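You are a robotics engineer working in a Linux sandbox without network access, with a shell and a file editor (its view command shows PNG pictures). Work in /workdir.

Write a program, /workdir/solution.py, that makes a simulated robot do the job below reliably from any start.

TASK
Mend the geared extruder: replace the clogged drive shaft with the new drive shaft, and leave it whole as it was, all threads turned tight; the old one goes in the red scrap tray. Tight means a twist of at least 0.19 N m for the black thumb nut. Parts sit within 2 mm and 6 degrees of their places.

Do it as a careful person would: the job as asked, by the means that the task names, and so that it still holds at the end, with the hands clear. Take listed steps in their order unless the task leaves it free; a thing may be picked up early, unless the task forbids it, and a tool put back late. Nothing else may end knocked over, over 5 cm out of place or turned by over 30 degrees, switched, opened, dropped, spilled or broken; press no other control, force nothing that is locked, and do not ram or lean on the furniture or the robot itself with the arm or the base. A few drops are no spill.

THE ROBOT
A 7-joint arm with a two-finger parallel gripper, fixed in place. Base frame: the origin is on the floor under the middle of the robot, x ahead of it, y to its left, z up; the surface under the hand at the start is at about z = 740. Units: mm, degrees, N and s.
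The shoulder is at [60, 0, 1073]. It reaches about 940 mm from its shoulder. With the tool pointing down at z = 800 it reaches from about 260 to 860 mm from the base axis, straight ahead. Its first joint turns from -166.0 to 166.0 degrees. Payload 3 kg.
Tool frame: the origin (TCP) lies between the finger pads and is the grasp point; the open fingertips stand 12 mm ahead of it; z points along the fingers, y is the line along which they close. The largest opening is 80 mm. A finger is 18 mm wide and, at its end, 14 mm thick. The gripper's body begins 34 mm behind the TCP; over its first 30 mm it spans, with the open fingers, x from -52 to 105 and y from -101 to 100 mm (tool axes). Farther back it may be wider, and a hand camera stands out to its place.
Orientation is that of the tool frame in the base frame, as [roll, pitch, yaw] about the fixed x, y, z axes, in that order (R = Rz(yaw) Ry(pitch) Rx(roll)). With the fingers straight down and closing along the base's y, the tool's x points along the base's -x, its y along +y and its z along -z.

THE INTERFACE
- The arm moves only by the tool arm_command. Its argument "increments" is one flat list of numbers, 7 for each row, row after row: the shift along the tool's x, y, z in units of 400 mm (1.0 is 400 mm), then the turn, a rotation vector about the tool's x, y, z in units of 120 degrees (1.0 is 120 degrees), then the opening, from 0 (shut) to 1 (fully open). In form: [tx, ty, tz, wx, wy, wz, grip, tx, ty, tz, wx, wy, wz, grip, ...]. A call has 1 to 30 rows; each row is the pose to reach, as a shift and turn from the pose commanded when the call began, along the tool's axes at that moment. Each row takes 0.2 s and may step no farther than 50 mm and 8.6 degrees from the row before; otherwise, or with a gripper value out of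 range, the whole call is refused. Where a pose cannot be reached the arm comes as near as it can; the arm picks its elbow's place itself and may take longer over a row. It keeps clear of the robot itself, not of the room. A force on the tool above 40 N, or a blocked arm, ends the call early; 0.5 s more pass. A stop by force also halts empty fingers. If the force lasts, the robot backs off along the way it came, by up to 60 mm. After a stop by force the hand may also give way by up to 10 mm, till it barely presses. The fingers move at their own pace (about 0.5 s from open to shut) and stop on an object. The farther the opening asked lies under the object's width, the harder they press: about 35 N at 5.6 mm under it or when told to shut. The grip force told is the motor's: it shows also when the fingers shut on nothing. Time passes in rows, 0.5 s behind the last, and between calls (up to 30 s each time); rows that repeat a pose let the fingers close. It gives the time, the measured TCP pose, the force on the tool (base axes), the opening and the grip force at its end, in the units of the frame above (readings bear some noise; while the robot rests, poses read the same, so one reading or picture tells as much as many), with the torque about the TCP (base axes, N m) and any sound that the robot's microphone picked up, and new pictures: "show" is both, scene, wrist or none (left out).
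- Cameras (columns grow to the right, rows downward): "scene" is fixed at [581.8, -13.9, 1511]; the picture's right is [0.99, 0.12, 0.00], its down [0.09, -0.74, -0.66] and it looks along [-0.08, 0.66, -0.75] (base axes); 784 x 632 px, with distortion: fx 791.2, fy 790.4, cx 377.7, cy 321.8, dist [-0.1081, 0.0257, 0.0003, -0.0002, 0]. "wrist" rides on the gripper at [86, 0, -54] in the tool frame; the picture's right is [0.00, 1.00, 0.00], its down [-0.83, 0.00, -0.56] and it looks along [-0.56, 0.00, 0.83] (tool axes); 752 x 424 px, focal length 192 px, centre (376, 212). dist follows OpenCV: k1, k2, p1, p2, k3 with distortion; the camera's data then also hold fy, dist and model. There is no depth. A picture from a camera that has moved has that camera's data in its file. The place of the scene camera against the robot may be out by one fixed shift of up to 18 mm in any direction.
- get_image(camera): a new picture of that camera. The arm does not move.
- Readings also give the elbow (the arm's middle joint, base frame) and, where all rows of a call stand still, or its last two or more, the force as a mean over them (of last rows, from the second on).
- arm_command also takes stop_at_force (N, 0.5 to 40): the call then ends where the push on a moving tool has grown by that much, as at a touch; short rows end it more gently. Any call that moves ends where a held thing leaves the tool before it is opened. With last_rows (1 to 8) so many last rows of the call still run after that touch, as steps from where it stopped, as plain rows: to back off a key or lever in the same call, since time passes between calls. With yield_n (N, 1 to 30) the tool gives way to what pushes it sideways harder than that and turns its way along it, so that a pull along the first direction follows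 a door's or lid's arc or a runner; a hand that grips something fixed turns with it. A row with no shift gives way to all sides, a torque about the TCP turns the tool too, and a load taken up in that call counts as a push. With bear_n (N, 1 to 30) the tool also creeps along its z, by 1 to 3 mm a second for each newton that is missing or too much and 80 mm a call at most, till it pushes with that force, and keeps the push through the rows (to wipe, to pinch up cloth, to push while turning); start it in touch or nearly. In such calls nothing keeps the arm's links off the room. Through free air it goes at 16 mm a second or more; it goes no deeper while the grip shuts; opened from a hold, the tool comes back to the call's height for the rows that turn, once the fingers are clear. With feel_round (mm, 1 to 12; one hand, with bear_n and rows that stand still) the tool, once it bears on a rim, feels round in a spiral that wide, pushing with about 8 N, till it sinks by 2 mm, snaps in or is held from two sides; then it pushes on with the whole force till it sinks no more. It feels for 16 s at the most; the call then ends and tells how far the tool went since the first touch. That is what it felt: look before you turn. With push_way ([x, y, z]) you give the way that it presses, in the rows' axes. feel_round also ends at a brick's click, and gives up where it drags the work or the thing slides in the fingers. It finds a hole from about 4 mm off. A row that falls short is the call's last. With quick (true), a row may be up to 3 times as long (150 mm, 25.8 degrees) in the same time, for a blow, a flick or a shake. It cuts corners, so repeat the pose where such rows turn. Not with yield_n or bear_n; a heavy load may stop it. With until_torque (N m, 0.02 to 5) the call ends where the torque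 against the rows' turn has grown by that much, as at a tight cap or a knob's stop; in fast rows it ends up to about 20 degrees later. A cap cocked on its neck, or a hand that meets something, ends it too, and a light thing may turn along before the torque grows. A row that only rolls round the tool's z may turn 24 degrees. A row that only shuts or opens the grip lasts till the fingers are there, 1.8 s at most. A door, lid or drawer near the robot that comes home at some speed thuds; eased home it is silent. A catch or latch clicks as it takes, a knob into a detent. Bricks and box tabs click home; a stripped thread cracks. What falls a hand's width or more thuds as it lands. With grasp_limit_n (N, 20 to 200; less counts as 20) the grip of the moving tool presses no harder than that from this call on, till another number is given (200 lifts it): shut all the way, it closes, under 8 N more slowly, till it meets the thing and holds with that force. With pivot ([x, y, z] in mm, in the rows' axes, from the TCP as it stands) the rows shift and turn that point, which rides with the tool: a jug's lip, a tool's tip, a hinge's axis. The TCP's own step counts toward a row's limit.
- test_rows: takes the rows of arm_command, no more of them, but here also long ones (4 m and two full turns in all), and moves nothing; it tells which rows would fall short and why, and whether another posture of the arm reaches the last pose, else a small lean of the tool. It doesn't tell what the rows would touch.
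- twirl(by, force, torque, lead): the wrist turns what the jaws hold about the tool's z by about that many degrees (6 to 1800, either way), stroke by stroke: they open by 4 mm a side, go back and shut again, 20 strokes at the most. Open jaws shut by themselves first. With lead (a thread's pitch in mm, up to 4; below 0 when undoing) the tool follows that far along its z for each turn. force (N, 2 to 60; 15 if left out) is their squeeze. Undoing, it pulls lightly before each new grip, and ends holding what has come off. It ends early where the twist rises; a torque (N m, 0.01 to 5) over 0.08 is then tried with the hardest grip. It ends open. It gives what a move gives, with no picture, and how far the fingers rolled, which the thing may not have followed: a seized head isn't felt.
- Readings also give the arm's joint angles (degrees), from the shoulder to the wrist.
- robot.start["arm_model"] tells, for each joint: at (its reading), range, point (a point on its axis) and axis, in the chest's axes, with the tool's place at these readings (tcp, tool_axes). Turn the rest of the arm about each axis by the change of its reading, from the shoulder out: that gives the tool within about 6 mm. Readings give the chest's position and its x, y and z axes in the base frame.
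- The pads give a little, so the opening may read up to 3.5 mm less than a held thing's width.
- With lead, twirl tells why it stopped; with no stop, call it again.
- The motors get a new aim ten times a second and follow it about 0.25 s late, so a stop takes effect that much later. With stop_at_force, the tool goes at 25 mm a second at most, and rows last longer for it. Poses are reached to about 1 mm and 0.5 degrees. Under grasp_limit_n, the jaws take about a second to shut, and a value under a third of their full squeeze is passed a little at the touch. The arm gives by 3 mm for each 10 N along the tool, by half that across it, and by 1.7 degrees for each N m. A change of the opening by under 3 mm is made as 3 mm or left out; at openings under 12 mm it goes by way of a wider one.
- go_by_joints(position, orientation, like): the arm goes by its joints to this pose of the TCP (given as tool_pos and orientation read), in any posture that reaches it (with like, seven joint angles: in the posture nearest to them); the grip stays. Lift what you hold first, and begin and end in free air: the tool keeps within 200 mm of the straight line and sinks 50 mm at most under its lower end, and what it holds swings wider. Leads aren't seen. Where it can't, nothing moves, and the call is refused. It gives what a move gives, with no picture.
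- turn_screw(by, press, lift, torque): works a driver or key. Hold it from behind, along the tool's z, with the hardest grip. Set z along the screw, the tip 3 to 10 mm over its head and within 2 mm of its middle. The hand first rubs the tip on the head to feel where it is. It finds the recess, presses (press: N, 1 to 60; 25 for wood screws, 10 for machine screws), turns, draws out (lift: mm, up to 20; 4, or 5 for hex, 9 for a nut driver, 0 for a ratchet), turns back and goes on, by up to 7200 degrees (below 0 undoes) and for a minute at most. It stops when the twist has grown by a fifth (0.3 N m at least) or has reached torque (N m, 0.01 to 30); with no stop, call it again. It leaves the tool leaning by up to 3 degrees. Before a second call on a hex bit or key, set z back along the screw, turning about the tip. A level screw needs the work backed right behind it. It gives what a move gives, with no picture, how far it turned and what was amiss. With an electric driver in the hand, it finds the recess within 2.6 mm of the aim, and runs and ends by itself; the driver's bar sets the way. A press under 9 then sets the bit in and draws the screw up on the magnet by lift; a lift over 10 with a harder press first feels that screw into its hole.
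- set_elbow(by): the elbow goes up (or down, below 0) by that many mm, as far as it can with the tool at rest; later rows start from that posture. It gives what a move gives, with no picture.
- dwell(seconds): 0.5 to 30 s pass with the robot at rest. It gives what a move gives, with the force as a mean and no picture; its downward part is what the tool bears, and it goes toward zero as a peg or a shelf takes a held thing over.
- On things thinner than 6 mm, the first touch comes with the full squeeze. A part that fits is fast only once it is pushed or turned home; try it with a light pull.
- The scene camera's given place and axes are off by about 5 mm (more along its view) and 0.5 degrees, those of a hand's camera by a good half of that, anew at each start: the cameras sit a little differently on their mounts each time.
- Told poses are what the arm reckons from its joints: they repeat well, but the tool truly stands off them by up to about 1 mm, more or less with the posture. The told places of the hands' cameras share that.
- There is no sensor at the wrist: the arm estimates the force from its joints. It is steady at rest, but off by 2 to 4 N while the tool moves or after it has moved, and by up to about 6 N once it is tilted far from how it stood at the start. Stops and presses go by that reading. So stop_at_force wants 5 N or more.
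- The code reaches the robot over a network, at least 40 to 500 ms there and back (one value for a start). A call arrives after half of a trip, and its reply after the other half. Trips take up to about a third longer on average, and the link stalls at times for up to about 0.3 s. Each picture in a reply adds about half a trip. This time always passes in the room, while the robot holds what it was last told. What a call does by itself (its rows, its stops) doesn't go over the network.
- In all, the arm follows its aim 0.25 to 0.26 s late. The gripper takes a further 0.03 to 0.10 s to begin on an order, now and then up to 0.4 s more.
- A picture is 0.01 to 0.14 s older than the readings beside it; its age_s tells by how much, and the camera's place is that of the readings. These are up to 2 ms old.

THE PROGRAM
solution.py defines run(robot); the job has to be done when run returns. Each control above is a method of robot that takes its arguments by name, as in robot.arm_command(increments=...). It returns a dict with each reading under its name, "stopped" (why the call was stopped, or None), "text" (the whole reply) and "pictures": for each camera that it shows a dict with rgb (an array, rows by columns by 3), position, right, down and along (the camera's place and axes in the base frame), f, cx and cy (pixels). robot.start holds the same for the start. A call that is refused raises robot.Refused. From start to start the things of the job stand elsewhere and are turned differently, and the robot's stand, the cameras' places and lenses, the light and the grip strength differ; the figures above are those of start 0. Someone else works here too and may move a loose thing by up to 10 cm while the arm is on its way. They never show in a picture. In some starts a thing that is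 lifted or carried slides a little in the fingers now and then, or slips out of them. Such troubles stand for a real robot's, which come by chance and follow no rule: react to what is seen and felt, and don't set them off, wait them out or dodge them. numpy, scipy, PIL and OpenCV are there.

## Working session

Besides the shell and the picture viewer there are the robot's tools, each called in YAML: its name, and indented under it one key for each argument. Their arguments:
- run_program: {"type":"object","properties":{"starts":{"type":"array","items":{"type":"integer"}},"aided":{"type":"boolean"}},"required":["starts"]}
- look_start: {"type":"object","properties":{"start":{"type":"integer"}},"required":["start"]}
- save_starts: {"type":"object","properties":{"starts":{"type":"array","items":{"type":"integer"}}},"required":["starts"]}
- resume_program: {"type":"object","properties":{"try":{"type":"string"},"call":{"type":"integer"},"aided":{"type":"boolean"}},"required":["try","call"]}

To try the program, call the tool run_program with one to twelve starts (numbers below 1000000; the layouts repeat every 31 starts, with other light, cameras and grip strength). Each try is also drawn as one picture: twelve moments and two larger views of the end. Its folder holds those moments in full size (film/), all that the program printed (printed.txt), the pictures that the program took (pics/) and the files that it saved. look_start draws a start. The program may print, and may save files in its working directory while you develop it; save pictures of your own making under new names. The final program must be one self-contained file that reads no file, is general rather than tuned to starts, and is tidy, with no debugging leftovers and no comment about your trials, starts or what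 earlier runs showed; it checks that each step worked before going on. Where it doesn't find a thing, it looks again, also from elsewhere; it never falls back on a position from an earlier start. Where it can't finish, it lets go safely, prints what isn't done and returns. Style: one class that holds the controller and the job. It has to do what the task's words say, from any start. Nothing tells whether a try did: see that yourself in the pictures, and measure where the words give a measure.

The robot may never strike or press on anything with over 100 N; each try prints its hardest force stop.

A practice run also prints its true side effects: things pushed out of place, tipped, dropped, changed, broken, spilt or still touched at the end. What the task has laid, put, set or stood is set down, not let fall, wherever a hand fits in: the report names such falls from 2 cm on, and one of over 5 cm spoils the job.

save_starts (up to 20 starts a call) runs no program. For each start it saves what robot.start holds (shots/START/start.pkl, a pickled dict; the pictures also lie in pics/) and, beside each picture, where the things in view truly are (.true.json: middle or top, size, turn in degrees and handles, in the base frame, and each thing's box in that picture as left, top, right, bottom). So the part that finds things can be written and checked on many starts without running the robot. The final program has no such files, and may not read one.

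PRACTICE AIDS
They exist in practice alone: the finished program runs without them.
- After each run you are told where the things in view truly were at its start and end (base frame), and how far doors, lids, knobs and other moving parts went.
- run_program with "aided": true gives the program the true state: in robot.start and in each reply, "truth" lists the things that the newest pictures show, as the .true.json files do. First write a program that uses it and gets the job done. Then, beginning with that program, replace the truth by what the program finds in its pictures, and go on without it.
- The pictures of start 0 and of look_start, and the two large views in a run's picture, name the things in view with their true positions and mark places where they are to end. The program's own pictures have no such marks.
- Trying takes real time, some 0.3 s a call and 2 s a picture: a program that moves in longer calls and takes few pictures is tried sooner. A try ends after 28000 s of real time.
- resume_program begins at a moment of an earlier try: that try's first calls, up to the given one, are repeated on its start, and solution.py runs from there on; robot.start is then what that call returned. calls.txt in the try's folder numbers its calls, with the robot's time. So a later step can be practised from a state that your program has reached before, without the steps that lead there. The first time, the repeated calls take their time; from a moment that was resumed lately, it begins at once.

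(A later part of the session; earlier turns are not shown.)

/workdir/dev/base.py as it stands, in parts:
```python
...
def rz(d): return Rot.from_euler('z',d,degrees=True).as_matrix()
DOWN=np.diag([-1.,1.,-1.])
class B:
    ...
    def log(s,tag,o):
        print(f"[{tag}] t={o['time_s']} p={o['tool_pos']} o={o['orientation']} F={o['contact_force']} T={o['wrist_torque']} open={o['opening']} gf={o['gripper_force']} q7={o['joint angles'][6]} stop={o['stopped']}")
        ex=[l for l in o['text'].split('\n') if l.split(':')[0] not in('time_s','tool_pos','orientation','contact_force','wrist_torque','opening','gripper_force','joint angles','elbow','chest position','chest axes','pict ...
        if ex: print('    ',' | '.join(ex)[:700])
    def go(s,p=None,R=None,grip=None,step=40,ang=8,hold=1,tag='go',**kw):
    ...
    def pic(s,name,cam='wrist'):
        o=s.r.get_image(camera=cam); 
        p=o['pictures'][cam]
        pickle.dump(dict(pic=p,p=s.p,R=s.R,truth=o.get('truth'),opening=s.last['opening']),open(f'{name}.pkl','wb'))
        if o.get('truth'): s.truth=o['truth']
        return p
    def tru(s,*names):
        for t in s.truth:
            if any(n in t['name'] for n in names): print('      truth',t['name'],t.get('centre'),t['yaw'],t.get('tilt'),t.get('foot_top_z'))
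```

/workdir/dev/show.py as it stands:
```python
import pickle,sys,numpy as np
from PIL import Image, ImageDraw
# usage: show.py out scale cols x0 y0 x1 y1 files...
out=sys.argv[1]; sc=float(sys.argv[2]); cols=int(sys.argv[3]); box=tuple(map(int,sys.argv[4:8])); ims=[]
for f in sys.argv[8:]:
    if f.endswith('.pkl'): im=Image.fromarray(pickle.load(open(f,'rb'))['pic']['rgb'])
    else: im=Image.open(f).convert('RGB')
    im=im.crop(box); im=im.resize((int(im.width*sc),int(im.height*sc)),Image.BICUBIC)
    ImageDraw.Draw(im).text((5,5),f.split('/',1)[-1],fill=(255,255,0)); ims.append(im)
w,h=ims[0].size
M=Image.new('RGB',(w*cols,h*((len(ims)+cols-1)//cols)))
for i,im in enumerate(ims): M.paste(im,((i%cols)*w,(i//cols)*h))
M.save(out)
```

resume_program:
  try: "007_start0"
  call: 57
  aided: true

```text
start 0: the program ran to its end; ended at 456 s after 44 calls; force stops 0; side effects: none; picture: runs/008_start0/film.png
truly, at the start (base frame, mm): idler bearing middle [543.0, 543.0, 775.0], turned -45.0 degrees; new drive shaft middle [370.0, 605.0, 775.0], turned -26.0 degrees; green bearing cover middle [559.0, 559.0, 791.0], turned -45.0 degrees; small white gear middle [587.0, 587.0, 807.0], turned 45.0 degrees; big white gear middle [559.0, 559.0, 808.0], turned -45.0 degrees; black thumb nut middle [515.0, 602.0, 803.0], turned -45.0 degrees; black thumb nut middle [602.0, 515.0, 803.0], turned -45.0 degrees; clogged drive shaft middle [559.0, 559.0, 790.0], turned -45.0 degrees; red scrap tray top [714.0, 424.0, 744.0], turned -45.0 degrees; orange shaft holder middle [449.0, 689.0, 747.0], turned -45.0 degrees
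truly, at the end (base frame, mm): idler bearing middle [543.0, 543.0, 775.0], turned -45.0 degrees; new drive shaft middle [370.0, 605.0, 775.0], turned -26.0 degrees; green bearing cover middle [443.0, 392.0, 745.0], turned -45.0 degrees; small white gear middle [587.0, 587.0, 807.0], turned 45.0 degrees; big white gear middle [524.0, 410.0, 752.0], turned -45.0 degrees; black thumb nut middle [449.0, 501.0, 747.0], turned 134.0 degrees; black thumb nut middle [490.0, 460.0, 747.0], turned 112.0 degrees; clogged drive shaft middle [714.0, 424.0, 779.0], turned -45.0 degrees; red scrap tray top [715.0, 424.0, 744.0], turned -45.0 degrees; orange shaft holder middle [449.0, 689.0, 747.0], turned -45.0 degrees; leaflet middle [716.0, 787.0, 873.0], turned -45.0 degrees; red scrap tray middle [715.0, 424.0, 754.0], turned -45.0 degrees; narrow terminal block middle [328.0, 789.0, 754.0], turned -45.0 degrees; white thumb nut middle [382.0, 870.0, 747.0], turned -45.0 degrees; wide terminal block middle [304.0, 813.0, 754.0], turned -45.0 degrees; white plug holder middle [290.0, 827.0, 745.0], turned -45.0 degrees
truly, parts that move: brown pizza box inner wall turns from 90 (shut) to 0 (open) degrees: 0 at the start, 0 to 0 on the way, 0 at the end; brown pizza box wall top turns from 90 (shut) to 0 (open) degrees: -0 at the start, -0 to -0 on the way, -0 at the end; brown pizza box left front ear turns from 90 (shut) to 0 (open) degrees: -0 at the start, -0 to -0 on the way, -0 at the end; brown pizza box front wall turns from 90 (shut) to 0 (open) degrees: -0 at the start, -0 to -0 on the way, -0 at the end; brown pizza box left side turns from 90 (shut) to 0 (open) degrees: 0 at the start, 0 to 0 on the way, 0 at the end
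, 558.1, 817.5] o=[179.7, 0.0, -134.7] F=[1.6, 0.3, 1.7] T=[0.12, -0.02, 0.07] open=6.2 gf=34.9 q7=7.3 stop=None
     mean force: [1.58, 0.33, 1.65]
      truth clogged drive shaft [558.0, 559.0, 790.0] -45.0 0 [755.0, 825.0]
[lift] t=438.0 p=[557.8, 557.8, 835.1] o=[179.7, 0.0, -134.7] F=[1.2, -0.2, -0.3] T=[0.01, -0.01, -0.18] open=6.2 gf=35.4 q7=7.2 stop=None
      truth idler bearing [543.0, 543.0, 775.0] -45.0 0 [771.0, 778.0]
      truth clogged drive shaft [559.0, 559.0, 808.0] -45.0 0 [773.0, 843.0]
[lift] t=441.3 p=[557.8, 558.0, 885.6] o=[179.7, 0.0, -134.8] F=[1.0, -0.2, -0.3] T=[0.1, 0.02, -0.13] open=6.2 gf=34.9 q7=7.0 stop=None
      truth idler bearing [543.0, 543.0, 775.0] -45.0 0 [771.0, 778.0]
      truth clogged drive shaft [558.0, 559.0, 858.0] -45.0 0 [824.0, 893.0]
[go] t=443.7 p=[712.7, 423.0, 884.6] o=[179.9, 0.3, -135.1] F=[0.0, -0.6, 0.6] T=[0.11, -0.04, 0.09] open=6.2 gf=35.0 q7=-9.1 stop=None
[go] t=444.9 p=[712.5, 423.5, 818.1] o=[179.9, 0.3, -135.1] F=[1.0, -0.2, 0.3] T=[-0.07, -0.14, 0.07] open=6.2 gf=35.1 q7=-8.9 stop=None
[down] t=447.5 p=[713.1, 423.2, 806.0] o=[179.9, 0.3, -135.1] F=[-1.2, -0.8, 1.7] T=[0.2, -0.14, 0.08] open=6.2 gf=34.9 q7=-9.0 stop=stopped in row 9: the force on the tool changed by as much as was asked; the commanded pose now lies on the row's line, as far along as the tool got
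     stopped in row 9: the force on the tool changed by as much as was asked; the commanded pose now lies on the row's line, as far along as the tool got
      truth clogged drive shaft [714.0, 424.0, 779.0] -45.0 0 [744.0, 814.0]
[go] t=449.4 p=[713.1, 423.2, 805.9] o=[179.9, 0.3, -135.1] F=[-0.8, -0.8, 1.3] T=[0.2, -0.14, 0.09] open=25.4 gf=0.0 q7=-9.0 stop=None
     mean force: [-0.92, -0.75, 1.42]
[go] t=450.6 p=[712.7, 422.9, 885.5] o=[179.9, 0.3, -135.1] F=[-0.3, 0.3, 0.7] T=[0.09, -0.16, -0.15] open=25.4 gf=0.1 q7=-9.1 stop=None
      truth clogged drive shaft [714.0, 424.0, 779.0] -45.0 0 [744.0, 813.0]
[go] t=453.0 p=[557.9, 558.2, 860.2] o=[179.8, 0.2, -134.7] F=[-0.3, -0.1, 0.9] T=[0.11, -0.18, 0.16] open=25.4 gf=0.1 q7=7.2 stop=None
[go] t=454.7 p=[599.8, 599.7, 834.9] o=[179.7, 0.2, -135.2] F=[0.5, -1.1, 1.6] T=[0.05, -0.19, 0.02] open=25.4 gf=0.1 q7=4.9 stop=None
[go] t=455.8 p=[599.7, 599.8, 834.7] o=[179.7, 0.1, -135.2] F=[0.4, -0.7, 0.6] T=[0.0, -0.16, 0.02] open=25.4 gf=0.1 q7=4.9 stop=None
     out of reach, approached as far as the arm can: row 1 (row 1: the arm is stretched; short by 27.0 mm and 0.0 degrees)
```

```bash
cd /workdir; grep -v mean runs/008_start0/printed.txt | cut -c1-150 | sed -n 3,18p; python3 dev/show.py /tmp/a.png 1.9 3 216 30 536 380 runs/008_start0/{c4,c7,s0,s5,b0,b1}.pkl
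```

```text
[go] t=408.8 p=[532.9, 584.1, 799.2] o=[-180.0, -0.2, -45.0] F=[0.7, -0.3, 0.3] T=[0.09, 0.07, 0.06] open=48.4 gf=0.1 q7=-73.5 stop=None
[grip] t=410.7 p=[532.9, 584.1, 799.3] o=[-180.0, -0.2, -45.0] F=[0.8, -0.3, 0.4] T=[0.1, 0.06, 0.05] open=31.6 gf=34.7 q7=-73.5 stop=None
      truth green bearing cover [559.0, 559.0, 791.0] -45.0 0 [786.0, 796.0]
[lift] t=413.3 p=[533.0, 584.1, 814.8] o=[-180.0, -0.2, -45.0] F=[0.9, -0.3, -0.5] T=[0.16, -0.12, -0.15] open=31.6 gf=34.5 q7=-73.5 stop=None
      truth green bearing cover [558.0, 558.0, 806.0] -45.0 0 [801.0, 812.0]
      truth clogged drive shaft [559.0, 559.0, 790.0] -45.0 0 [756.0, 825.0]
[lift] t=416.2 p=[532.7, 583.6, 849.9] o=[-180.0, -0.2, -45.0] F=[-0.5, -0.3, -0.1] T=[0.15, -0.1, -0.21] open=31.6 gf=34.8 q7=-73.8 stop=None
      truth green bearing cover [559.0, 558.0, 842.0] -45.0 0 [837.0, 847.0]
      truth clogged drive shaft [559.0, 559.0, 790.0] -45.0 0 [756.0, 825.0]
[go] t=418.4 p=[417.3, 416.7, 859.5] o=[179.9, -0.2, -45.0] F=[0.4, 0.2, 0.9] T=[0.03, 0.0, -0.11] open=31.6 gf=35.0 q7=-72.7 stop=None
[go] t=419.9 p=[417.3, 417.2, 761.5] o=[-180.0, -0.2, -44.9] F=[-0.1, -0.7, -0.2] T=[0.08, -0.17, 0.02] open=31.6 gf=35.3 q7=-65.7 stop=None
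[down] t=421.9 p=[418.3, 417.6, 753.1] o=[-180.0, -0.2, -45.0] F=[2.4, 0.7, 1.1] T=[-0.04, 0.12, 0.01] open=31.6 gf=35.0 q7=-65.4 stop=stopped in row 
     stopped in row 7: the force on the tool changed by as much as was asked; the commanded pose now lies on the row's line, as far along as the tool 
      truth green bearing cover [444.0, 392.0, 745.0] -45.0 0 [740.0, 750.0]
[go] t=423.6 p=[417.2, 417.4, 753.3] o=[-180.0, -0.2, -45.0] F=[1.6, 0.4, 1.4] T=[0.05, 0.02, 0.02] open=47.7 gf=0.1 q7=-65.3 stop=None
[go] t=425.0 p=[417.7, 416.4, 862.9] o=[-180.0, -0.2, -45.0] F=[1.0, 0.2, 0.7] T=[-0.02, 0.01, -0.09] open=47.7 gf=0.1 q7=-72.6 stop=None
```

View /tmp/a.png

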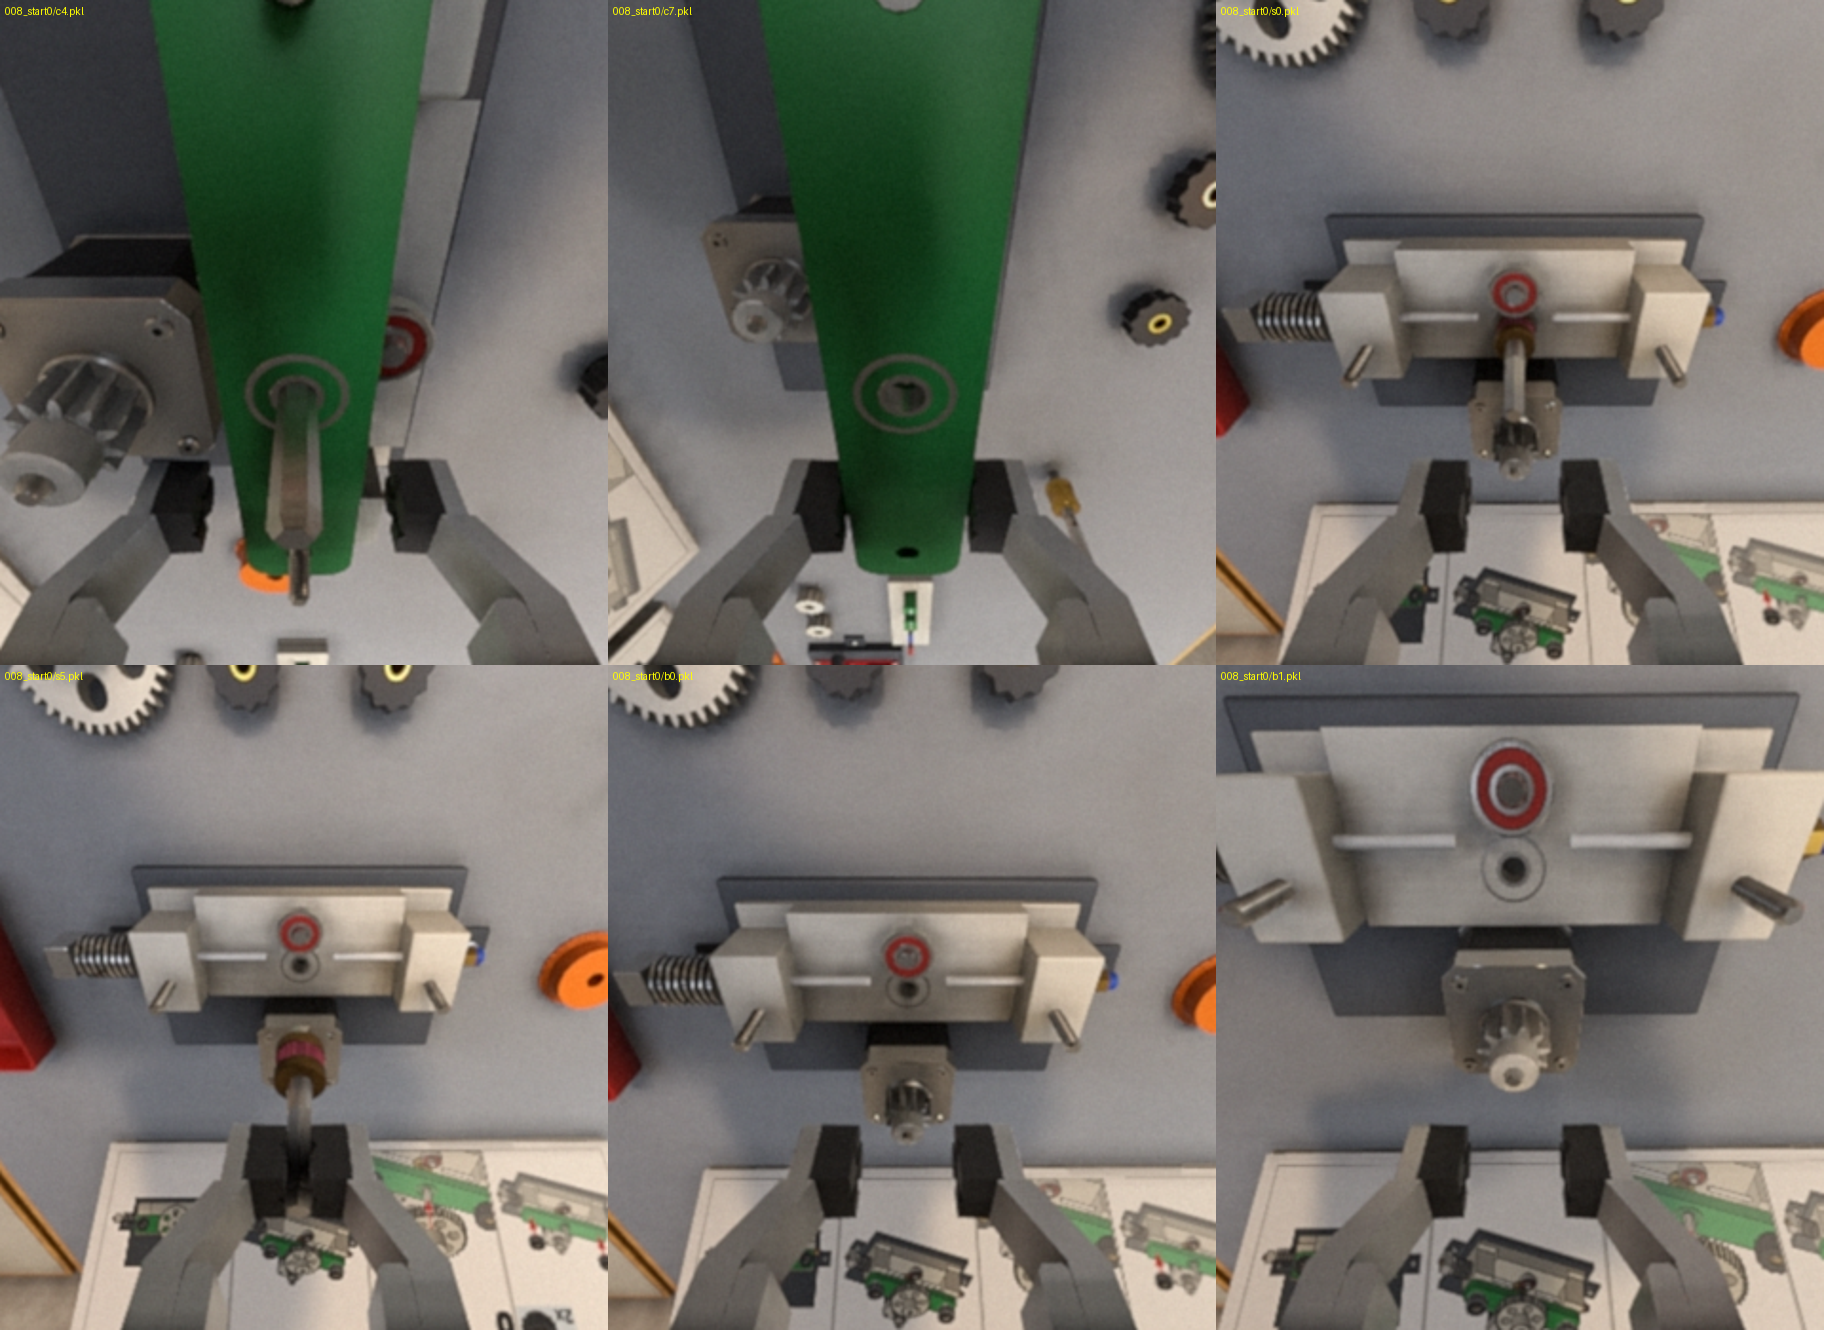

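```bash
cd /workdir; tail -1 runs/008_start0/calls.txt; cat >> dev/base.py <<'E'
    def find(s,name):
        return [t for t in s.truth if name in t['name']]
E
cat > solution.py <<'E'
import sys; sys.path.insert(0,'/workdir/dev')
from base import *
def run(robot):
    b=B(robot)
    C=np.array([558.6,558.6,0]); E=rz(-45)
    W=lambda x,y,z: C+E@np.array([x,y,z],float)
    R0=E@rz(90)@DOWN; R1=rz(90)@R0
    b.go(W(0,0,880),R0,grip=30)
    N=np.array([370,605,801.])
    b.go(N+[0,0,70]); b.go(N,step=15,hold=2); b.pic('n0'); b.tru('new')
    b.go(grip=0,hold=6,tag='grip',grasp_limit_n=200); b.pic('n1'); b.tru('new')
    b.go(N+[0,0,80],step=10); b.pic('n2'); b.tru('new')
    b.go(W(0,0,881)); b.go(W(0,0,832),hold=2); b.pic('n3'); b.tru('new')
    b.go(W(0,0,812),step=2,stop_at_force=6,tag='down'); b.pic('n4'); b.tru('new')
    b.go(W(0,0,832),step=5,hold=2)
    for dx,dy in ((1,0),(0,1),(1.5,0),(0,-1.5),(2.5,0)):
        b.go(W(dx,dy,832),step=5,hold=2)
        b.go(W(dx,dy,812),step=2,stop_at_force=6,tag=f'down {dx} {dy}'); b.tru('new')
        b.go(b.cp*[1,1,0]+[0,0,832],step=5,hold=2,tag='up')
    b.go(W(0,0,832),step=5,hold=2)
    b.go(W(0,0,812),step=2,stop_at_force=6,tag='down'); b.pic('n5'); b.tru('new')
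    b.go(grip=25,hold=2); b.go(b.cp+[0,0,60]);  b.pic('n6'); b.tru('new')
    b.go(W(0,-100,950),R1); b.pic('over'); b.tru('green','black','big')
E
```

```text
101 455.9 s get_image
```

resume_program:
  try: "008_start0"
  call: 101
  aided: true

```text
start 0: the program ran to its end; ended at 515 s after 37 calls; force stops 0; side effects: none; picture: runs/009_start0/film.png
truly, at the start (base frame, mm): idler bearing middle [543.0, 543.0, 775.0], turned -45.0 degrees; new drive shaft middle [370.0, 605.0, 775.0], turned -26.0 degrees; green bearing cover middle [559.0, 559.0, 791.0], turned -45.0 degrees; small white gear middle [587.0, 587.0, 807.0], turned 45.0 degrees; big white gear middle [559.0, 559.0, 808.0], turned -45.0 degrees; black thumb nut middle [515.0, 602.0, 803.0], turned -45.0 degrees; black thumb nut middle [602.0, 515.0, 803.0], turned -45.0 degrees; clogged drive shaft middle [559.0, 559.0, 790.0], turned -45.0 degrees; red scrap tray top [714.0, 424.0, 744.0], turned -45.0 degrees; orange shaft holder middle [449.0, 689.0, 747.0], turned -45.0 degrees
truly, at the end (base frame, mm): idler bearing middle [543.0, 543.0, 775.0], turned -45.0 degrees; new drive shaft middle [469.0, 514.0, 749.0], turned 30.0 degrees; green bearing cover middle [443.0, 391.0, 745.0], turned -44.0 degrees; small white gear middle [587.0, 587.0, 807.0], turned 45.0 degrees; big white gear middle [524.0, 410.0, 752.0], turned -45.0 degrees; black thumb nut middle [440.0, 441.0, 747.0], turned -59.0 degrees; black thumb nut middle [490.0, 460.0, 747.0], turned 112.0 degrees; clogged drive shaft middle [714.0, 424.0, 779.0], turned -45.0 degrees; red scrap tray top [715.0, 424.0, 744.0], turned -45.0 degrees; orange shaft holder middle [449.0,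 689.0, 747.0], turned -45.0 degrees; red scrap tray middle [715.0, 424.0, 754.0], turned -45.0 degrees; leaflet middle [716.0, 787.0, 873.0], turned -45.0 degrees; brown pizza box inner wall middle [771.0, 234.0, 741.0], turned to 0.0 degrees (shut 90.0, open 0.0); white plug holder middle [290.0, 827.0, 745.0], turned -45.0 degrees; white thumb nut middle [382.0, 870.0, 747.0], turned -45.0 degrees
truly, parts that move: brown pizza box inner wall turns from 90 (shut) to 0 (open) degrees: 0 at the start, 0 to 0 on the way, 0 at the end; brown pizza box wall top turns from 90 (shut) to 0 (open) degrees: -0 at the start, -0 to -0 on the way, -0 at the end; brown pizza box left front ear turns from 90 (shut) to 0 (open) degrees: -0 at the start, -0 to -0 on the way, -0 at the end; brown pizza box front wall turns from 90 (shut) to 0 (open) degrees: -0 at the start, -0 to -0 on the way, -0 at the end
.0]
[up] t=492.7 p=[559.7, 557.5, 832.2] o=[179.8, -0.3, -134.7] F=[1.2, -0.4, 0.2] T=[0.08, -0.05, -0.09] open=0.0 gf=25.2 q7=6.0 stop=None
     mean force: [1.16, -0.33, 0.18]
[go] t=493.9 p=[558.2, 556.9, 831.9] o=[179.8, -0.3, -134.7] F=[0.8, 0.1, 1.3] T=[0.02, -0.05, -0.09] open=0.0 gf=24.9 q7=6.1 stop=None
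     mean force: [0.94, 0.22, 1.17]
[down 0 -1.5] t=496.8 p=[557.9, 557.2, 812.0] o=[179.8, -0.3, -134.7] F=[0.6, -0.5, 1.1] T=[0.07, -0.14, 0.07] open=0.0 gf=25.5 q7=6.2 stop=None
      truth new drive shaft [469.0, 514.0, 749.0] 30.0 90 [737.0, 761.0]
[up] t=498.6 p=[558.0, 557.1, 832.0] o=[179.8, -0.3, -134.7] F=[0.5, 0.5, -0.3] T=[-0.02, -0.09, 0.01] open=0.0 gf=25.6 q7=6.2 stop=None
     mean force: [0.45, 0.4, -0.16]
[go] t=499.9 p=[560.8, 556.5, 831.9] o=[179.8, -0.3, -134.7] F=[-0.6, 1.0, 0.9] T=[-0.07, -0.21, 0.03] open=0.0 gf=24.8 q7=5.9 stop=None
     mean force: [-0.46, 0.94, 0.78]
[down 2.5 0] t=502.7 p=[560.8, 556.8, 812.3] o=[179.8, -0.3, -134.7] F=[0.4, 0.0, 1.1] T=[0.12, -0.01, 0.19] open=0.0 gf=25.1 q7=6.0 stop=None
      truth new drive shaft [469.0, 514.0, 749.0] 30.0 90 [737.0, 761.0]
[up] t=504.6 p=[561.0, 556.3, 831.8] o=[179.8, -0.3, -134.7] F=[0.8, 0.3, -0.6] T=[0.06, -0.03, -0.11] open=0.0 gf=25.0 q7=5.9 stop=None
     mean force: [0.7, 0.26, -0.51]
[go] t=505.8 p=[558.7, 558.6, 831.8] o=[179.8, -0.3, -134.7] F=[0.4, 0.3, 0.8] T=[0.06, -0.21, -0.07] open=0.0 gf=25.7 q7=6.2 stop=None
     mean force: [0.43, 0.24, 0.85]
[down] t=508.7 p=[559.0, 557.9, 811.9] o=[179.8, -0.3, -134.7] F=[1.1, -0.5, 0.8] T=[0.03, 0.01, 0.22] open=0.0 gf=25.3 q7=6.2 stop=None
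      truth new drive shaft [469.0, 514.0, 749.0] 30.0 90 [737.0, 761.0]
[go] t=510.3 p=[559.0, 558.0, 812.0] o=[179.8, -0.3, -134.7] F=[1.1, -0.6, 0.8] T=[0.04, 0.02, 0.21] open=25.1 gf=0.0 q7=6.2 stop=None
     mean force: [1.09, -0.58, 0.81]
[go] t=511.6 p=[558.8, 558.4, 871.9] o=[179.8, -0.3, -134.7] F=[-0.4, -0.4, 0.3] T=[0.16, -0.23, -0.02] open=25.1 gf=0.0 q7=6.1 stop=None
      truth new drive shaft [469.0, 514.0, 749.0] 30.0 90 [737.0, 761.0]
[go] t=515.1 p=[488.3, 487.4, 950.4] o=[179.9, 0.2, -45.0] F=[0.4, 1.3, 0.4] T=[0.03, -0.07, -0.02] open=25.1 gf=0.0 q7=-77.3 stop=None
      truth green bearing cover [443.0, 391.0, 745.0] -44.0 0 [740.0, 750.0]
      truth big white gear [524.0, 410.0, 752.0] -45.0 0 [740.0, 765.0]
      truth black thumb nut [440.0, 441.0, 747.0] -59.0 0 [740.0, 755.0]
      truth black thumb nut [490.0, 460.0, 747.0] 112.0 0 [740.0, 755.0]
```

```bash
cd /workdir; grep -v mean runs/009_start0/printed.txt | cut -c1-330 | sed -n 1,18p; python3 dev/show.py /tmp/a.png 2 4 276 130 476 350 runs/009_start0/{n0,n1,n2,n3}.pkl
```

```text
[go] t=457.6 p=[558.2, 558.0, 880.4] o=[-179.9, 0.0, -134.9] F=[1.0, -0.9, -0.2] T=[0.11, -0.15, 0.01] open=30.4 gf=0.1 q7=5.8 stop=None
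[go] t=459.6 p=[369.9, 605.5, 871.3] o=[-179.9, -0.1, -134.8] F=[-0.1, 0.6, -0.1] T=[0.22, -0.29, 0.0] open=30.4 gf=0.0 q7=22.0 stop=None
[go] t=461.7 p=[369.5, 605.0, 801.2] o=[-179.9, -0.1, -134.8] F=[1.1, 0.2, 1.4] T=[0.02, -0.07, 0.08] open=30.4 gf=0.0 q7=22.8 stop=None
      truth new drive shaft [370.0, 605.0, 775.0] -26.0 0 [740.0, 809.0]
[grip] t=464.1 p=[369.4, 605.0, 801.0] o=[-180.0, -0.1, -134.8] F=[1.0, 0.2, 1.5] T=[0.03, -0.07, 0.07] open=7.1 gf=34.5 q7=22.8 stop=None
      truth new drive shaft [370.0, 605.0, 775.0] -27.0 0 [740.0, 810.0]
[go] t=466.8 p=[370.0, 604.8, 880.5] o=[-179.9, -0.1, -134.9] F=[0.7, 0.8, 0.2] T=[-0.03, -0.03, -0.12] open=7.1 gf=34.5 q7=22.1 stop=None
      truth new drive shaft [370.0, 605.0, 854.0] -27.0 0 [820.0, 889.0]
[go] t=468.4 p=[524.5, 566.5, 880.4] o=[179.9, -0.3, -134.8] F=[1.6, -1.0, 0.6] T=[0.17, 0.0, -0.01] open=0.0 gf=25.4 q7=8.6 stop=stopped in row 5: the held thing left the tool; the commanded pose is now the measured one
     stopped in row 5: the held thing left the tool; the commanded pose is now the measured one
[go] t=469.8 p=[559.3, 558.7, 832.1] o=[179.8, -0.3, -134.7] F=[0.8, -1.1, 1.0] T=[0.2, 0.02, -0.04] open=0.0 gf=25.2 q7=6.0 stop=None
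      truth new drive shaft [469.0, 514.0, 749.0] 30.0 90 [737.0, 761.0]
[down] t=472.9 p=[559.2, 558.5, 811.5] o=[179.8, -0.3, -134.7] F=[0.5, 0.5, 0.8] T=[0.05, -0.11, 0.06] open=0.0 gf=24.7 q7=6.1 stop=None
      truth new drive shaft [469.0, 514.0, 749.0] 30.0 90 [737.0, 761.0]
[go] t=474.9 p=[559.1, 557.8, 832.2] o=[179.8, -0.3, -134.7] F=[-0.2, -0.6, 0.0] T=[0.2, -0.09, -0.03] open=0.0 gf=25.0 q7=6.0 stop=None
[go] t=476.1 p=[559.1, 557.8, 832.0] o=[179.8, -0.3, -134.7] F=[-0.2, -0.6, 0.0] T=[0.2, -0.1, -0.05] open=0.0 gf=25.1 q7=6.0 stop=None
[down 1 0] t=479.0 p=[560.2, 557.8, 811.9] o=[179.8, -0.3, -134.7] F=[0.9, 0.5, 1.7] T=[0.08, 0.02, 0.16] open=0.0 gf=25.2 q7=6.0 stop=None
      truth new drive shaft [469.0, 514.0, 749.0] 30.0 90 [737.0, 761.0]
```

View /tmp/a.png

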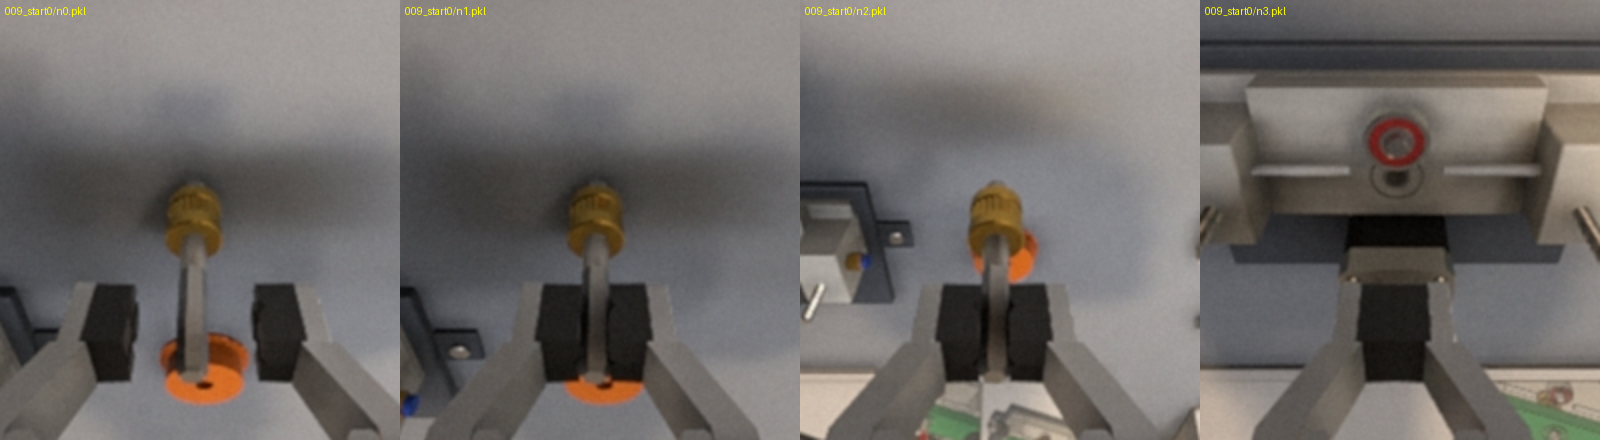

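```bash
cd /workdir; cat > solution.py <<'E'
import sys; sys.path.insert(0,'/workdir/dev')
from base import *
def run(robot):
    b=B(robot)
    C=np.array([558.6,558.6,0]); E=rz(-45)
    W=lambda x,y,z: C+E@np.array([x,y,z],float)
    R0=E@rz(90)@DOWN; R1=rz(90)@R0
    b.go(W(0,0,880),R0,grip=30)
    N=np.array([370,605,801.])
    b.go(N+[0,0,70],rz(19)@R0); b.go(N,step=15,hold=2); b.pic('n0'); b.tru('new')
    b.go(grip=0,hold=6,tag='grip'); b.pic('n1'); b.tru('new')
    b.go(N+[0,0,80],step=10); b.pic('n2'); b.tru('new')
    o=b.go(W(0,0,881),R0)
    if o['stopped']: return
    b.go(W(0,0,832),hold=2); b.pic('n3'); b.tru('new')
    b.go(W(0,0,812),step=2,stop_at_force=6,tag='down'); b.pic('n4'); b.tru('new')
    b.go(W(0,0,832),step=5,hold=2)
    for dx,dy in ((1,0),(0,1),(1.5,0),(0,-1.5),(2.5,0)):
        b.go(W(dx,dy,832),step=5,hold=2)
        b.go(W(dx,dy,812),step=2,stop_at_force=6,tag=f'down {dx} {dy}');  b.pic('x'); b.tru('new')
        b.go(b.cp*[1,1,0]+[0,0,832],step=5,hold=2,tag='up')
    b.go(W(0,0,832),step=5,hold=2)
    b.go(W(0,0,812),step=2,stop_at_force=6,tag='down'); b.pic('n5'); b.tru('new')
    b.go(grip=25,hold=2); b.go(b.cp+[0,0,60]);  b.pic('n6'); b.tru('new')
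    b.go(W(0,-100,950),R1); b.pic('over'); b.tru('green','black','big')
E
```

```text
(no output)
```

resume_program:
  try: "008_start0"
  call: 101
  aided: true

```text
start 0: the program ran to its end; ended at 506 s after 42 calls; force stops 0; side effects: none; picture: runs/010_start0/film.png
truly, at the start (base frame, mm): idler bearing middle [543.0, 543.0, 775.0], turned -45.0 degrees; new drive shaft middle [370.0, 605.0, 775.0], turned -26.0 degrees; green bearing cover middle [559.0, 559.0, 791.0], turned -45.0 degrees; small white gear middle [587.0, 587.0, 807.0], turned 45.0 degrees; big white gear middle [559.0, 559.0, 808.0], turned -45.0 degrees; black thumb nut middle [515.0, 602.0, 803.0], turned -45.0 degrees; black thumb nut middle [602.0, 515.0, 803.0], turned -45.0 degrees; clogged drive shaft middle [559.0, 559.0, 790.0], turned -45.0 degrees; red scrap tray top [714.0, 424.0, 744.0], turned -45.0 degrees; orange shaft holder middle [449.0, 689.0, 747.0], turned -45.0 degrees
truly, at the end (base frame, mm): idler bearing middle [543.0, 543.0, 775.0], turned -45.0 degrees; new drive shaft middle [558.0, 558.0, 790.0], turned -45.0 degrees; green bearing cover middle [443.0, 392.0, 745.0], turned -45.0 degrees; small white gear middle [587.0, 587.0, 807.0], turned 45.0 degrees; big white gear middle [524.0, 410.0, 752.0], turned -45.0 degrees; black thumb nut middle [449.0, 501.0, 747.0], turned 134.0 degrees; black thumb nut middle [490.0, 460.0, 747.0], turned 112.0 degrees; clogged drive shaft middle [714.0, 424.0, 779.0], turned -45.0 degrees; red scrap tray top [715.0, 424.0, 744.0], turned -45.0 degrees; orange shaft holder middle [449.0, 689.0, 747.0], turned -45.0 degrees; red scrap tray middle [715.0, 424.0, 754.0], turned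 -45.0 degrees; leaflet middle [716.0, 787.0, 873.0], turned -45.0 degrees; brown pizza box inner wall middle [771.0, 234.0, 741.0], turned to 0.0 degrees (shut 90.0, open 0.0); white plug holder middle [290.0, 827.0, 745.0], turned -45.0 degrees; white thumb nut middle [382.0, 870.0, 747.0], turned -45.0 degrees
truly, parts that move: brown pizza box inner wall turns from 90 (shut) to 0 (open) degrees: 0 at the start, 0 to 0 on the way, 0 at the end
 p=[557.1, 556.8, 831.7] o=[179.9, -0.1, -135.1] F=[0.5, 0.4, -0.7] T=[0.07, -0.1, 0.01] open=5.6 gf=34.6 q7=6.5 stop=None
     mean force: [0.67, 0.37, -0.45]
[go] t=493.3 p=[558.9, 556.4, 831.6] o=[179.7, -0.1, -135.1] F=[-2.1, 0.8, 0.1] T=[0.13, 0.0, 0.0] open=5.6 gf=35.3 q7=6.2 stop=None
     mean force: [-1.86, 0.8, 0.04]
[down 2.5 0] t=494.7 p=[559.9, 557.2, 830.8] o=[179.8, 0.1, -135.1] F=[-1.4, 0.8, 0.3] T=[0.13, -0.24, 0.0] open=5.6 gf=35.4 q7=6.3 stop=stopped in row 4: the force on the tool changed by as much as was asked; the commanded pose now lies on the row's line, as far along as the tool got
     stopped in row 4: the force on the tool changed by as much as was asked; the commanded pose now lies on the row's line, as far along as the tool got
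      truth new drive shaft [559.0, 558.0, 790.0] -45.0 2 [755.0, 825.0]
[up] t=496.2 p=[559.9, 556.6, 831.6] o=[179.7, 0.0, -135.1] F=[-1.0, 2.1, 0.1] T=[0.09, -0.09, -0.07] open=5.6 gf=34.7 q7=6.2 stop=None
     mean force: [-0.8, 2.05, 0.1]
[go] t=497.4 p=[558.3, 557.5, 831.4] o=[180.0, 0.0, -135.1] F=[1.5, -0.9, 0.2] T=[0.17, -0.06, 0.02] open=5.6 gf=34.9 q7=6.6 stop=None
     mean force: [1.38, -0.75, 0.28]
[down] t=498.9 p=[558.5, 558.5, 830.7] o=[180.0, 0.0, -135.1] F=[1.2, 0.5, 0.6] T=[-0.01, -0.08, 0.12] open=5.6 gf=34.8 q7=6.6 stop=stopped in row 4: the force on the tool changed by as much as was asked; the commanded pose now lies on the row's line, as far along as the tool got
     stopped in row 4: the force on the tool changed by as much as was asked; the commanded pose now lies on the row's line, as far along as the tool got
      truth new drive shaft [558.0, 558.0, 790.0] -45.0 0 [755.0, 825.0]
[go] t=500.5 p=[558.3, 557.7, 830.3] o=[180.0, 0.0, -135.1] F=[0.2, 0.2, 0.1] T=[0.0, -0.16, 0.14] open=24.8 gf=0.0 q7=6.5 stop=None
     mean force: [0.43, 0.31, 0.14]
[go] t=501.8 p=[558.5, 557.5, 890.2] o=[179.9, 0.0, -135.1] F=[0.9, 1.1, 0.8] T=[-0.12, -0.07, 0.09] open=24.8 gf=0.0 q7=6.3 stop=None
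      truth new drive shaft [558.0, 558.0, 790.0] -45.0 0 [756.0, 825.0]
[go] t=505.2 p=[487.6, 486.8, 950.5] o=[-179.8, 0.2, -44.8] F=[0.6, 0.5, 1.2] T=[0.02, -0.12, 0.0] open=24.8 gf=0.1 q7=-77.6 stop=None
      truth green bearing cover [443.0, 392.0, 745.0] -45.0 0 [740.0, 750.0]
      truth big white gear [524.0, 410.0, 752.0] -45.0 0 [740.0, 765.0]
      truth black thumb nut [449.0, 501.0, 747.0] 134.0 0 [740.0, 755.0]
      truth black thumb nut [490.0, 460.0, 747.0] 112.0 0 [740.0, 755.0]
```

```bash
cd /workdir; sed -i "s/and not l.startswith('joints allow')/and not l.startswith(('joints allow','stopped in row','mean force'))/; s/stop={o\['stopped'\]}/stop={str(o['stopped'])[:70]}/" dev/base.py; grep -v -e mean -e '^     stopped' runs/010_start0/printed.txt | cut -c1-170 | sed -n 3,28p; python3 dev/show.py /tmp/a.png 2 4 276 130 476 350 runs/010_start0/{n1,n2,n3,n4}.pkl
```

```text
[go] t=461.7 p=[369.9, 605.2, 801.2] o=[179.9, 0.2, -116.2] F=[0.9, 0.3, 1.5] T=[0.02, -0.1, 0.07] open=30.4 gf=0.0 q7=5.9 stop=None
      truth new drive shaft [370.0, 605.0, 775.0] -26.0 0 [740.0, 809.0]
[grip] t=464.1 p=[369.9, 605.2, 801.3] o=[179.9, 0.2, -116.2] F=[0.9, 0.1, 1.7] T=[0.03, -0.11, 0.06] open=6.2 gf=34.1 q7=5.9 stop=None
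      truth new drive shaft [370.0, 605.0, 775.0] -26.0 0 [740.0, 810.0]
[go] t=466.8 p=[369.8, 604.7, 880.5] o=[179.9, 0.1, -116.2] F=[0.4, 0.5, -0.1] T=[0.0, -0.09, -0.11] open=6.2 gf=35.2 q7=5.0 stop=None
      truth new drive shaft [370.0, 605.0, 854.0] -26.0 0 [819.0, 889.0]
[go] t=468.9 p=[558.4, 558.3, 881.0] o=[179.9, 0.0, -135.1] F=[0.8, -0.8, 1.1] T=[0.12, -0.05, 0.08] open=6.2 gf=35.0 q7=6.3 stop=None
[go] t=470.3 p=[557.9, 559.0, 831.5] o=[179.9, -0.1, -135.1] F=[0.5, -0.7, 0.8] T=[0.04, 0.01, 0.1] open=6.2 gf=35.1 q7=6.5 stop=None
      truth new drive shaft [558.0, 559.0, 805.0] -45.0 0 [770.0, 840.0]
[down] t=473.4 p=[558.5, 559.3, 816.8] o=[179.9, -0.1, -135.1] F=[0.3, -0.3, 0.9] T=[0.06, -0.08, 0.08] open=6.2 gf=35.2 q7=6.5 stop=stopped in row 11: the force on the t
      truth new drive shaft [559.0, 559.0, 790.0] -45.0 0 [755.0, 825.0]
[go] t=475.4 p=[558.6, 558.3, 832.0] o=[179.9, 0.0, -135.1] F=[0.0, 0.0, -0.7] T=[0.14, -0.16, -0.11] open=5.6 gf=35.0 q7=6.4 stop=None
[go] t=476.7 p=[559.3, 558.6, 831.5] o=[179.8, -0.1, -135.1] F=[-1.2, 0.3, -0.1] T=[0.03, -0.23, -0.13] open=5.6 gf=35.2 q7=6.4 stop=None
[down 1 0] t=478.1 p=[559.8, 558.7, 830.7] o=[179.9, -0.1, -135.1] F=[-0.1, 0.2, 0.8] T=[0.01, -0.11, -0.03] open=5.6 gf=34.8 q7=6.4 stop=stopped in row 4: the force on t
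      truth new drive shaft [559.0, 558.0, 790.0] -45.0 1 [755.0, 825.0]
[up] t=479.6 p=[559.5, 557.8, 831.5] o=[179.7, 0.0, -135.1] F=[-0.8, 1.7, 0.2] T=[0.12, -0.12, -0.06] open=5.6 gf=35.2 q7=6.3 stop=None
[go] t=480.8 p=[559.5, 557.9, 831.4] o=[179.9, 0.0, -135.1] F=[-0.5, 0.8, 0.2] T=[0.08, -0.15, -0.06] open=5.6 gf=35.1 q7=6.4 stop=None
[down 0 1] t=482.2 p=[559.5, 558.9, 830.5] o=[179.9, 0.0, -135.1] F=[0.7, 0.0, 2.5] T=[0.22, -0.1, 0.1] open=5.6 gf=35.2 q7=6.4 stop=stopped in row 4: the force on the to
      truth new drive shaft [559.0, 558.0, 790.0] -45.0 1 [755.0, 825.0]
[up] t=483.7 p=[559.1, 558.9, 831.5] o=[179.9, 0.0, -135.1] F=[0.8, -0.5, 1.9] T=[0.19, -0.14, 0.11] open=5.6 gf=35.2 q7=6.4 stop=None
[go] t=484.9 p=[559.3, 557.8, 831.7] o=[179.8, 0.1, -135.1] F=[0.2, 0.9, 1.2] T=[0.34, -0.19, -0.07] open=5.6 gf=34.8 q7=6.3 stop=None
[down 1.5 0] t=486.4 p=[559.6, 558.1, 830.8] o=[179.8, 0.0, -135.1] F=[0.0, 2.8, 1.2] T=[-0.13, -0.11, 0.02] open=5.6 gf=35.0 q7=6.4 stop=stopped in row 4: the force on t
      truth new drive shaft [559.0, 558.0, 790.0] -45.0 1 [755.0, 825.0]
[up] t=487.9 p=[559.7, 557.4, 831.4] o=[179.8, 0.0, -135.1] F=[-0.3, 2.6, 0.9] T=[-0.01, -0.16, -0.11] open=5.6 gf=35.2 q7=6.3 stop=None
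[go] t=489.1 p=[557.4, 556.8, 831.3] o=[179.9, 0.1, -135.1] F=[1.4, 0.8, 0.2] T=[0.33, -0.04, -0.05] open=5.6 gf=35.2 q7=6.5 stop=None
[down 0 -1.5] t=490.6 p=[558.0, 557.2, 830.8] o=[179.9, 0.0, -135.1] F=[1.2, 0.6, 0.4] T=[0.27, -0.03, -0.1] open=5.6 gf=35.0 q7=6.5 stop=stopped in row 4: the force on t
```

View /tmp/a.png

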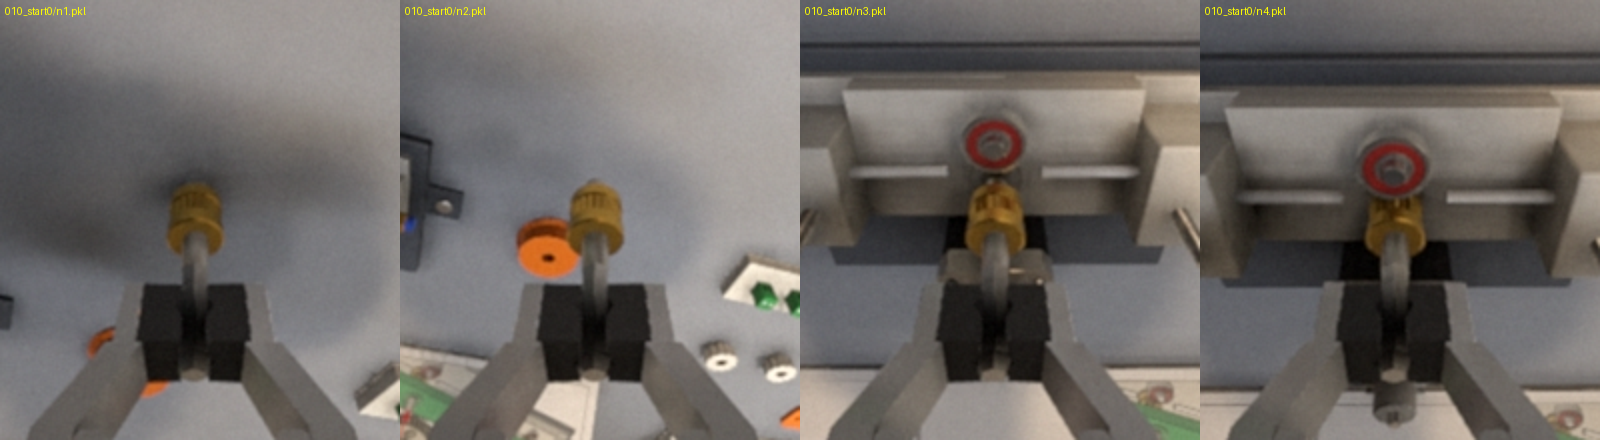

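```bash
cd /workdir; tail -1 runs/010_start0/calls.txt; cat > solution.py <<'E'
import sys; sys.path.insert(0,'/workdir/dev')
from base import *
def run(robot):
    b=B(robot)
    C=np.array([558.6,558.6,0]); E=rz(-45)
    W=lambda x,y,z: C+E@np.array([x,y,z],float)
    R0=E@rz(90)@DOWN; R1=rz(90)@R0
    b.pic('o'); t=b.find('green')[0]; 
    P=np.array(t['centre'])*[1,1,0]+E@[-36,0,0]
    b.go(P+[0,0,830],R1,grip=46); b.go(P+[0,0,753],step=15,hold=2)
    b.go(grip=0,hold=4,tag='grip'); b.pic('c0'); b.tru('green')
    b.go(P+[0,0,850],step=15); b.go(W(-36,0,850),step=20); b.go(W(-36,0,842),hold=2); b.pic('c1'); b.tru('green')
    for dx,dy in ((0,0),(1,0),(0,1),(2,0),(0,-2)):
        b.go(W(-36+dx,dy,842),step=5,hold=2); b.pic('x'); b.tru('green','new')
        b.go(W(-36+dx,dy,795),step=3,stop_at_force=6,tag=f'down {dx} {dy}');  b.pic('x'); b.tru('green','new')
        b.go(b.cp*[1,1,0]+[0,0,842],step=5,hold=2,tag='up')
    b.go(W(-36,0,842),step=5,hold=2)
    b.go(W(-36,0,795),step=3,stop_at_force=6,tag=f'down');  b.pic('c2'); b.tru('green','new')
    b.go(grip=46,hold=2); b.go(b.cp+[0,0,60]); b.pic('c3'); b.tru('green','new')
E
```

```text
143 505.4 s get_image
```

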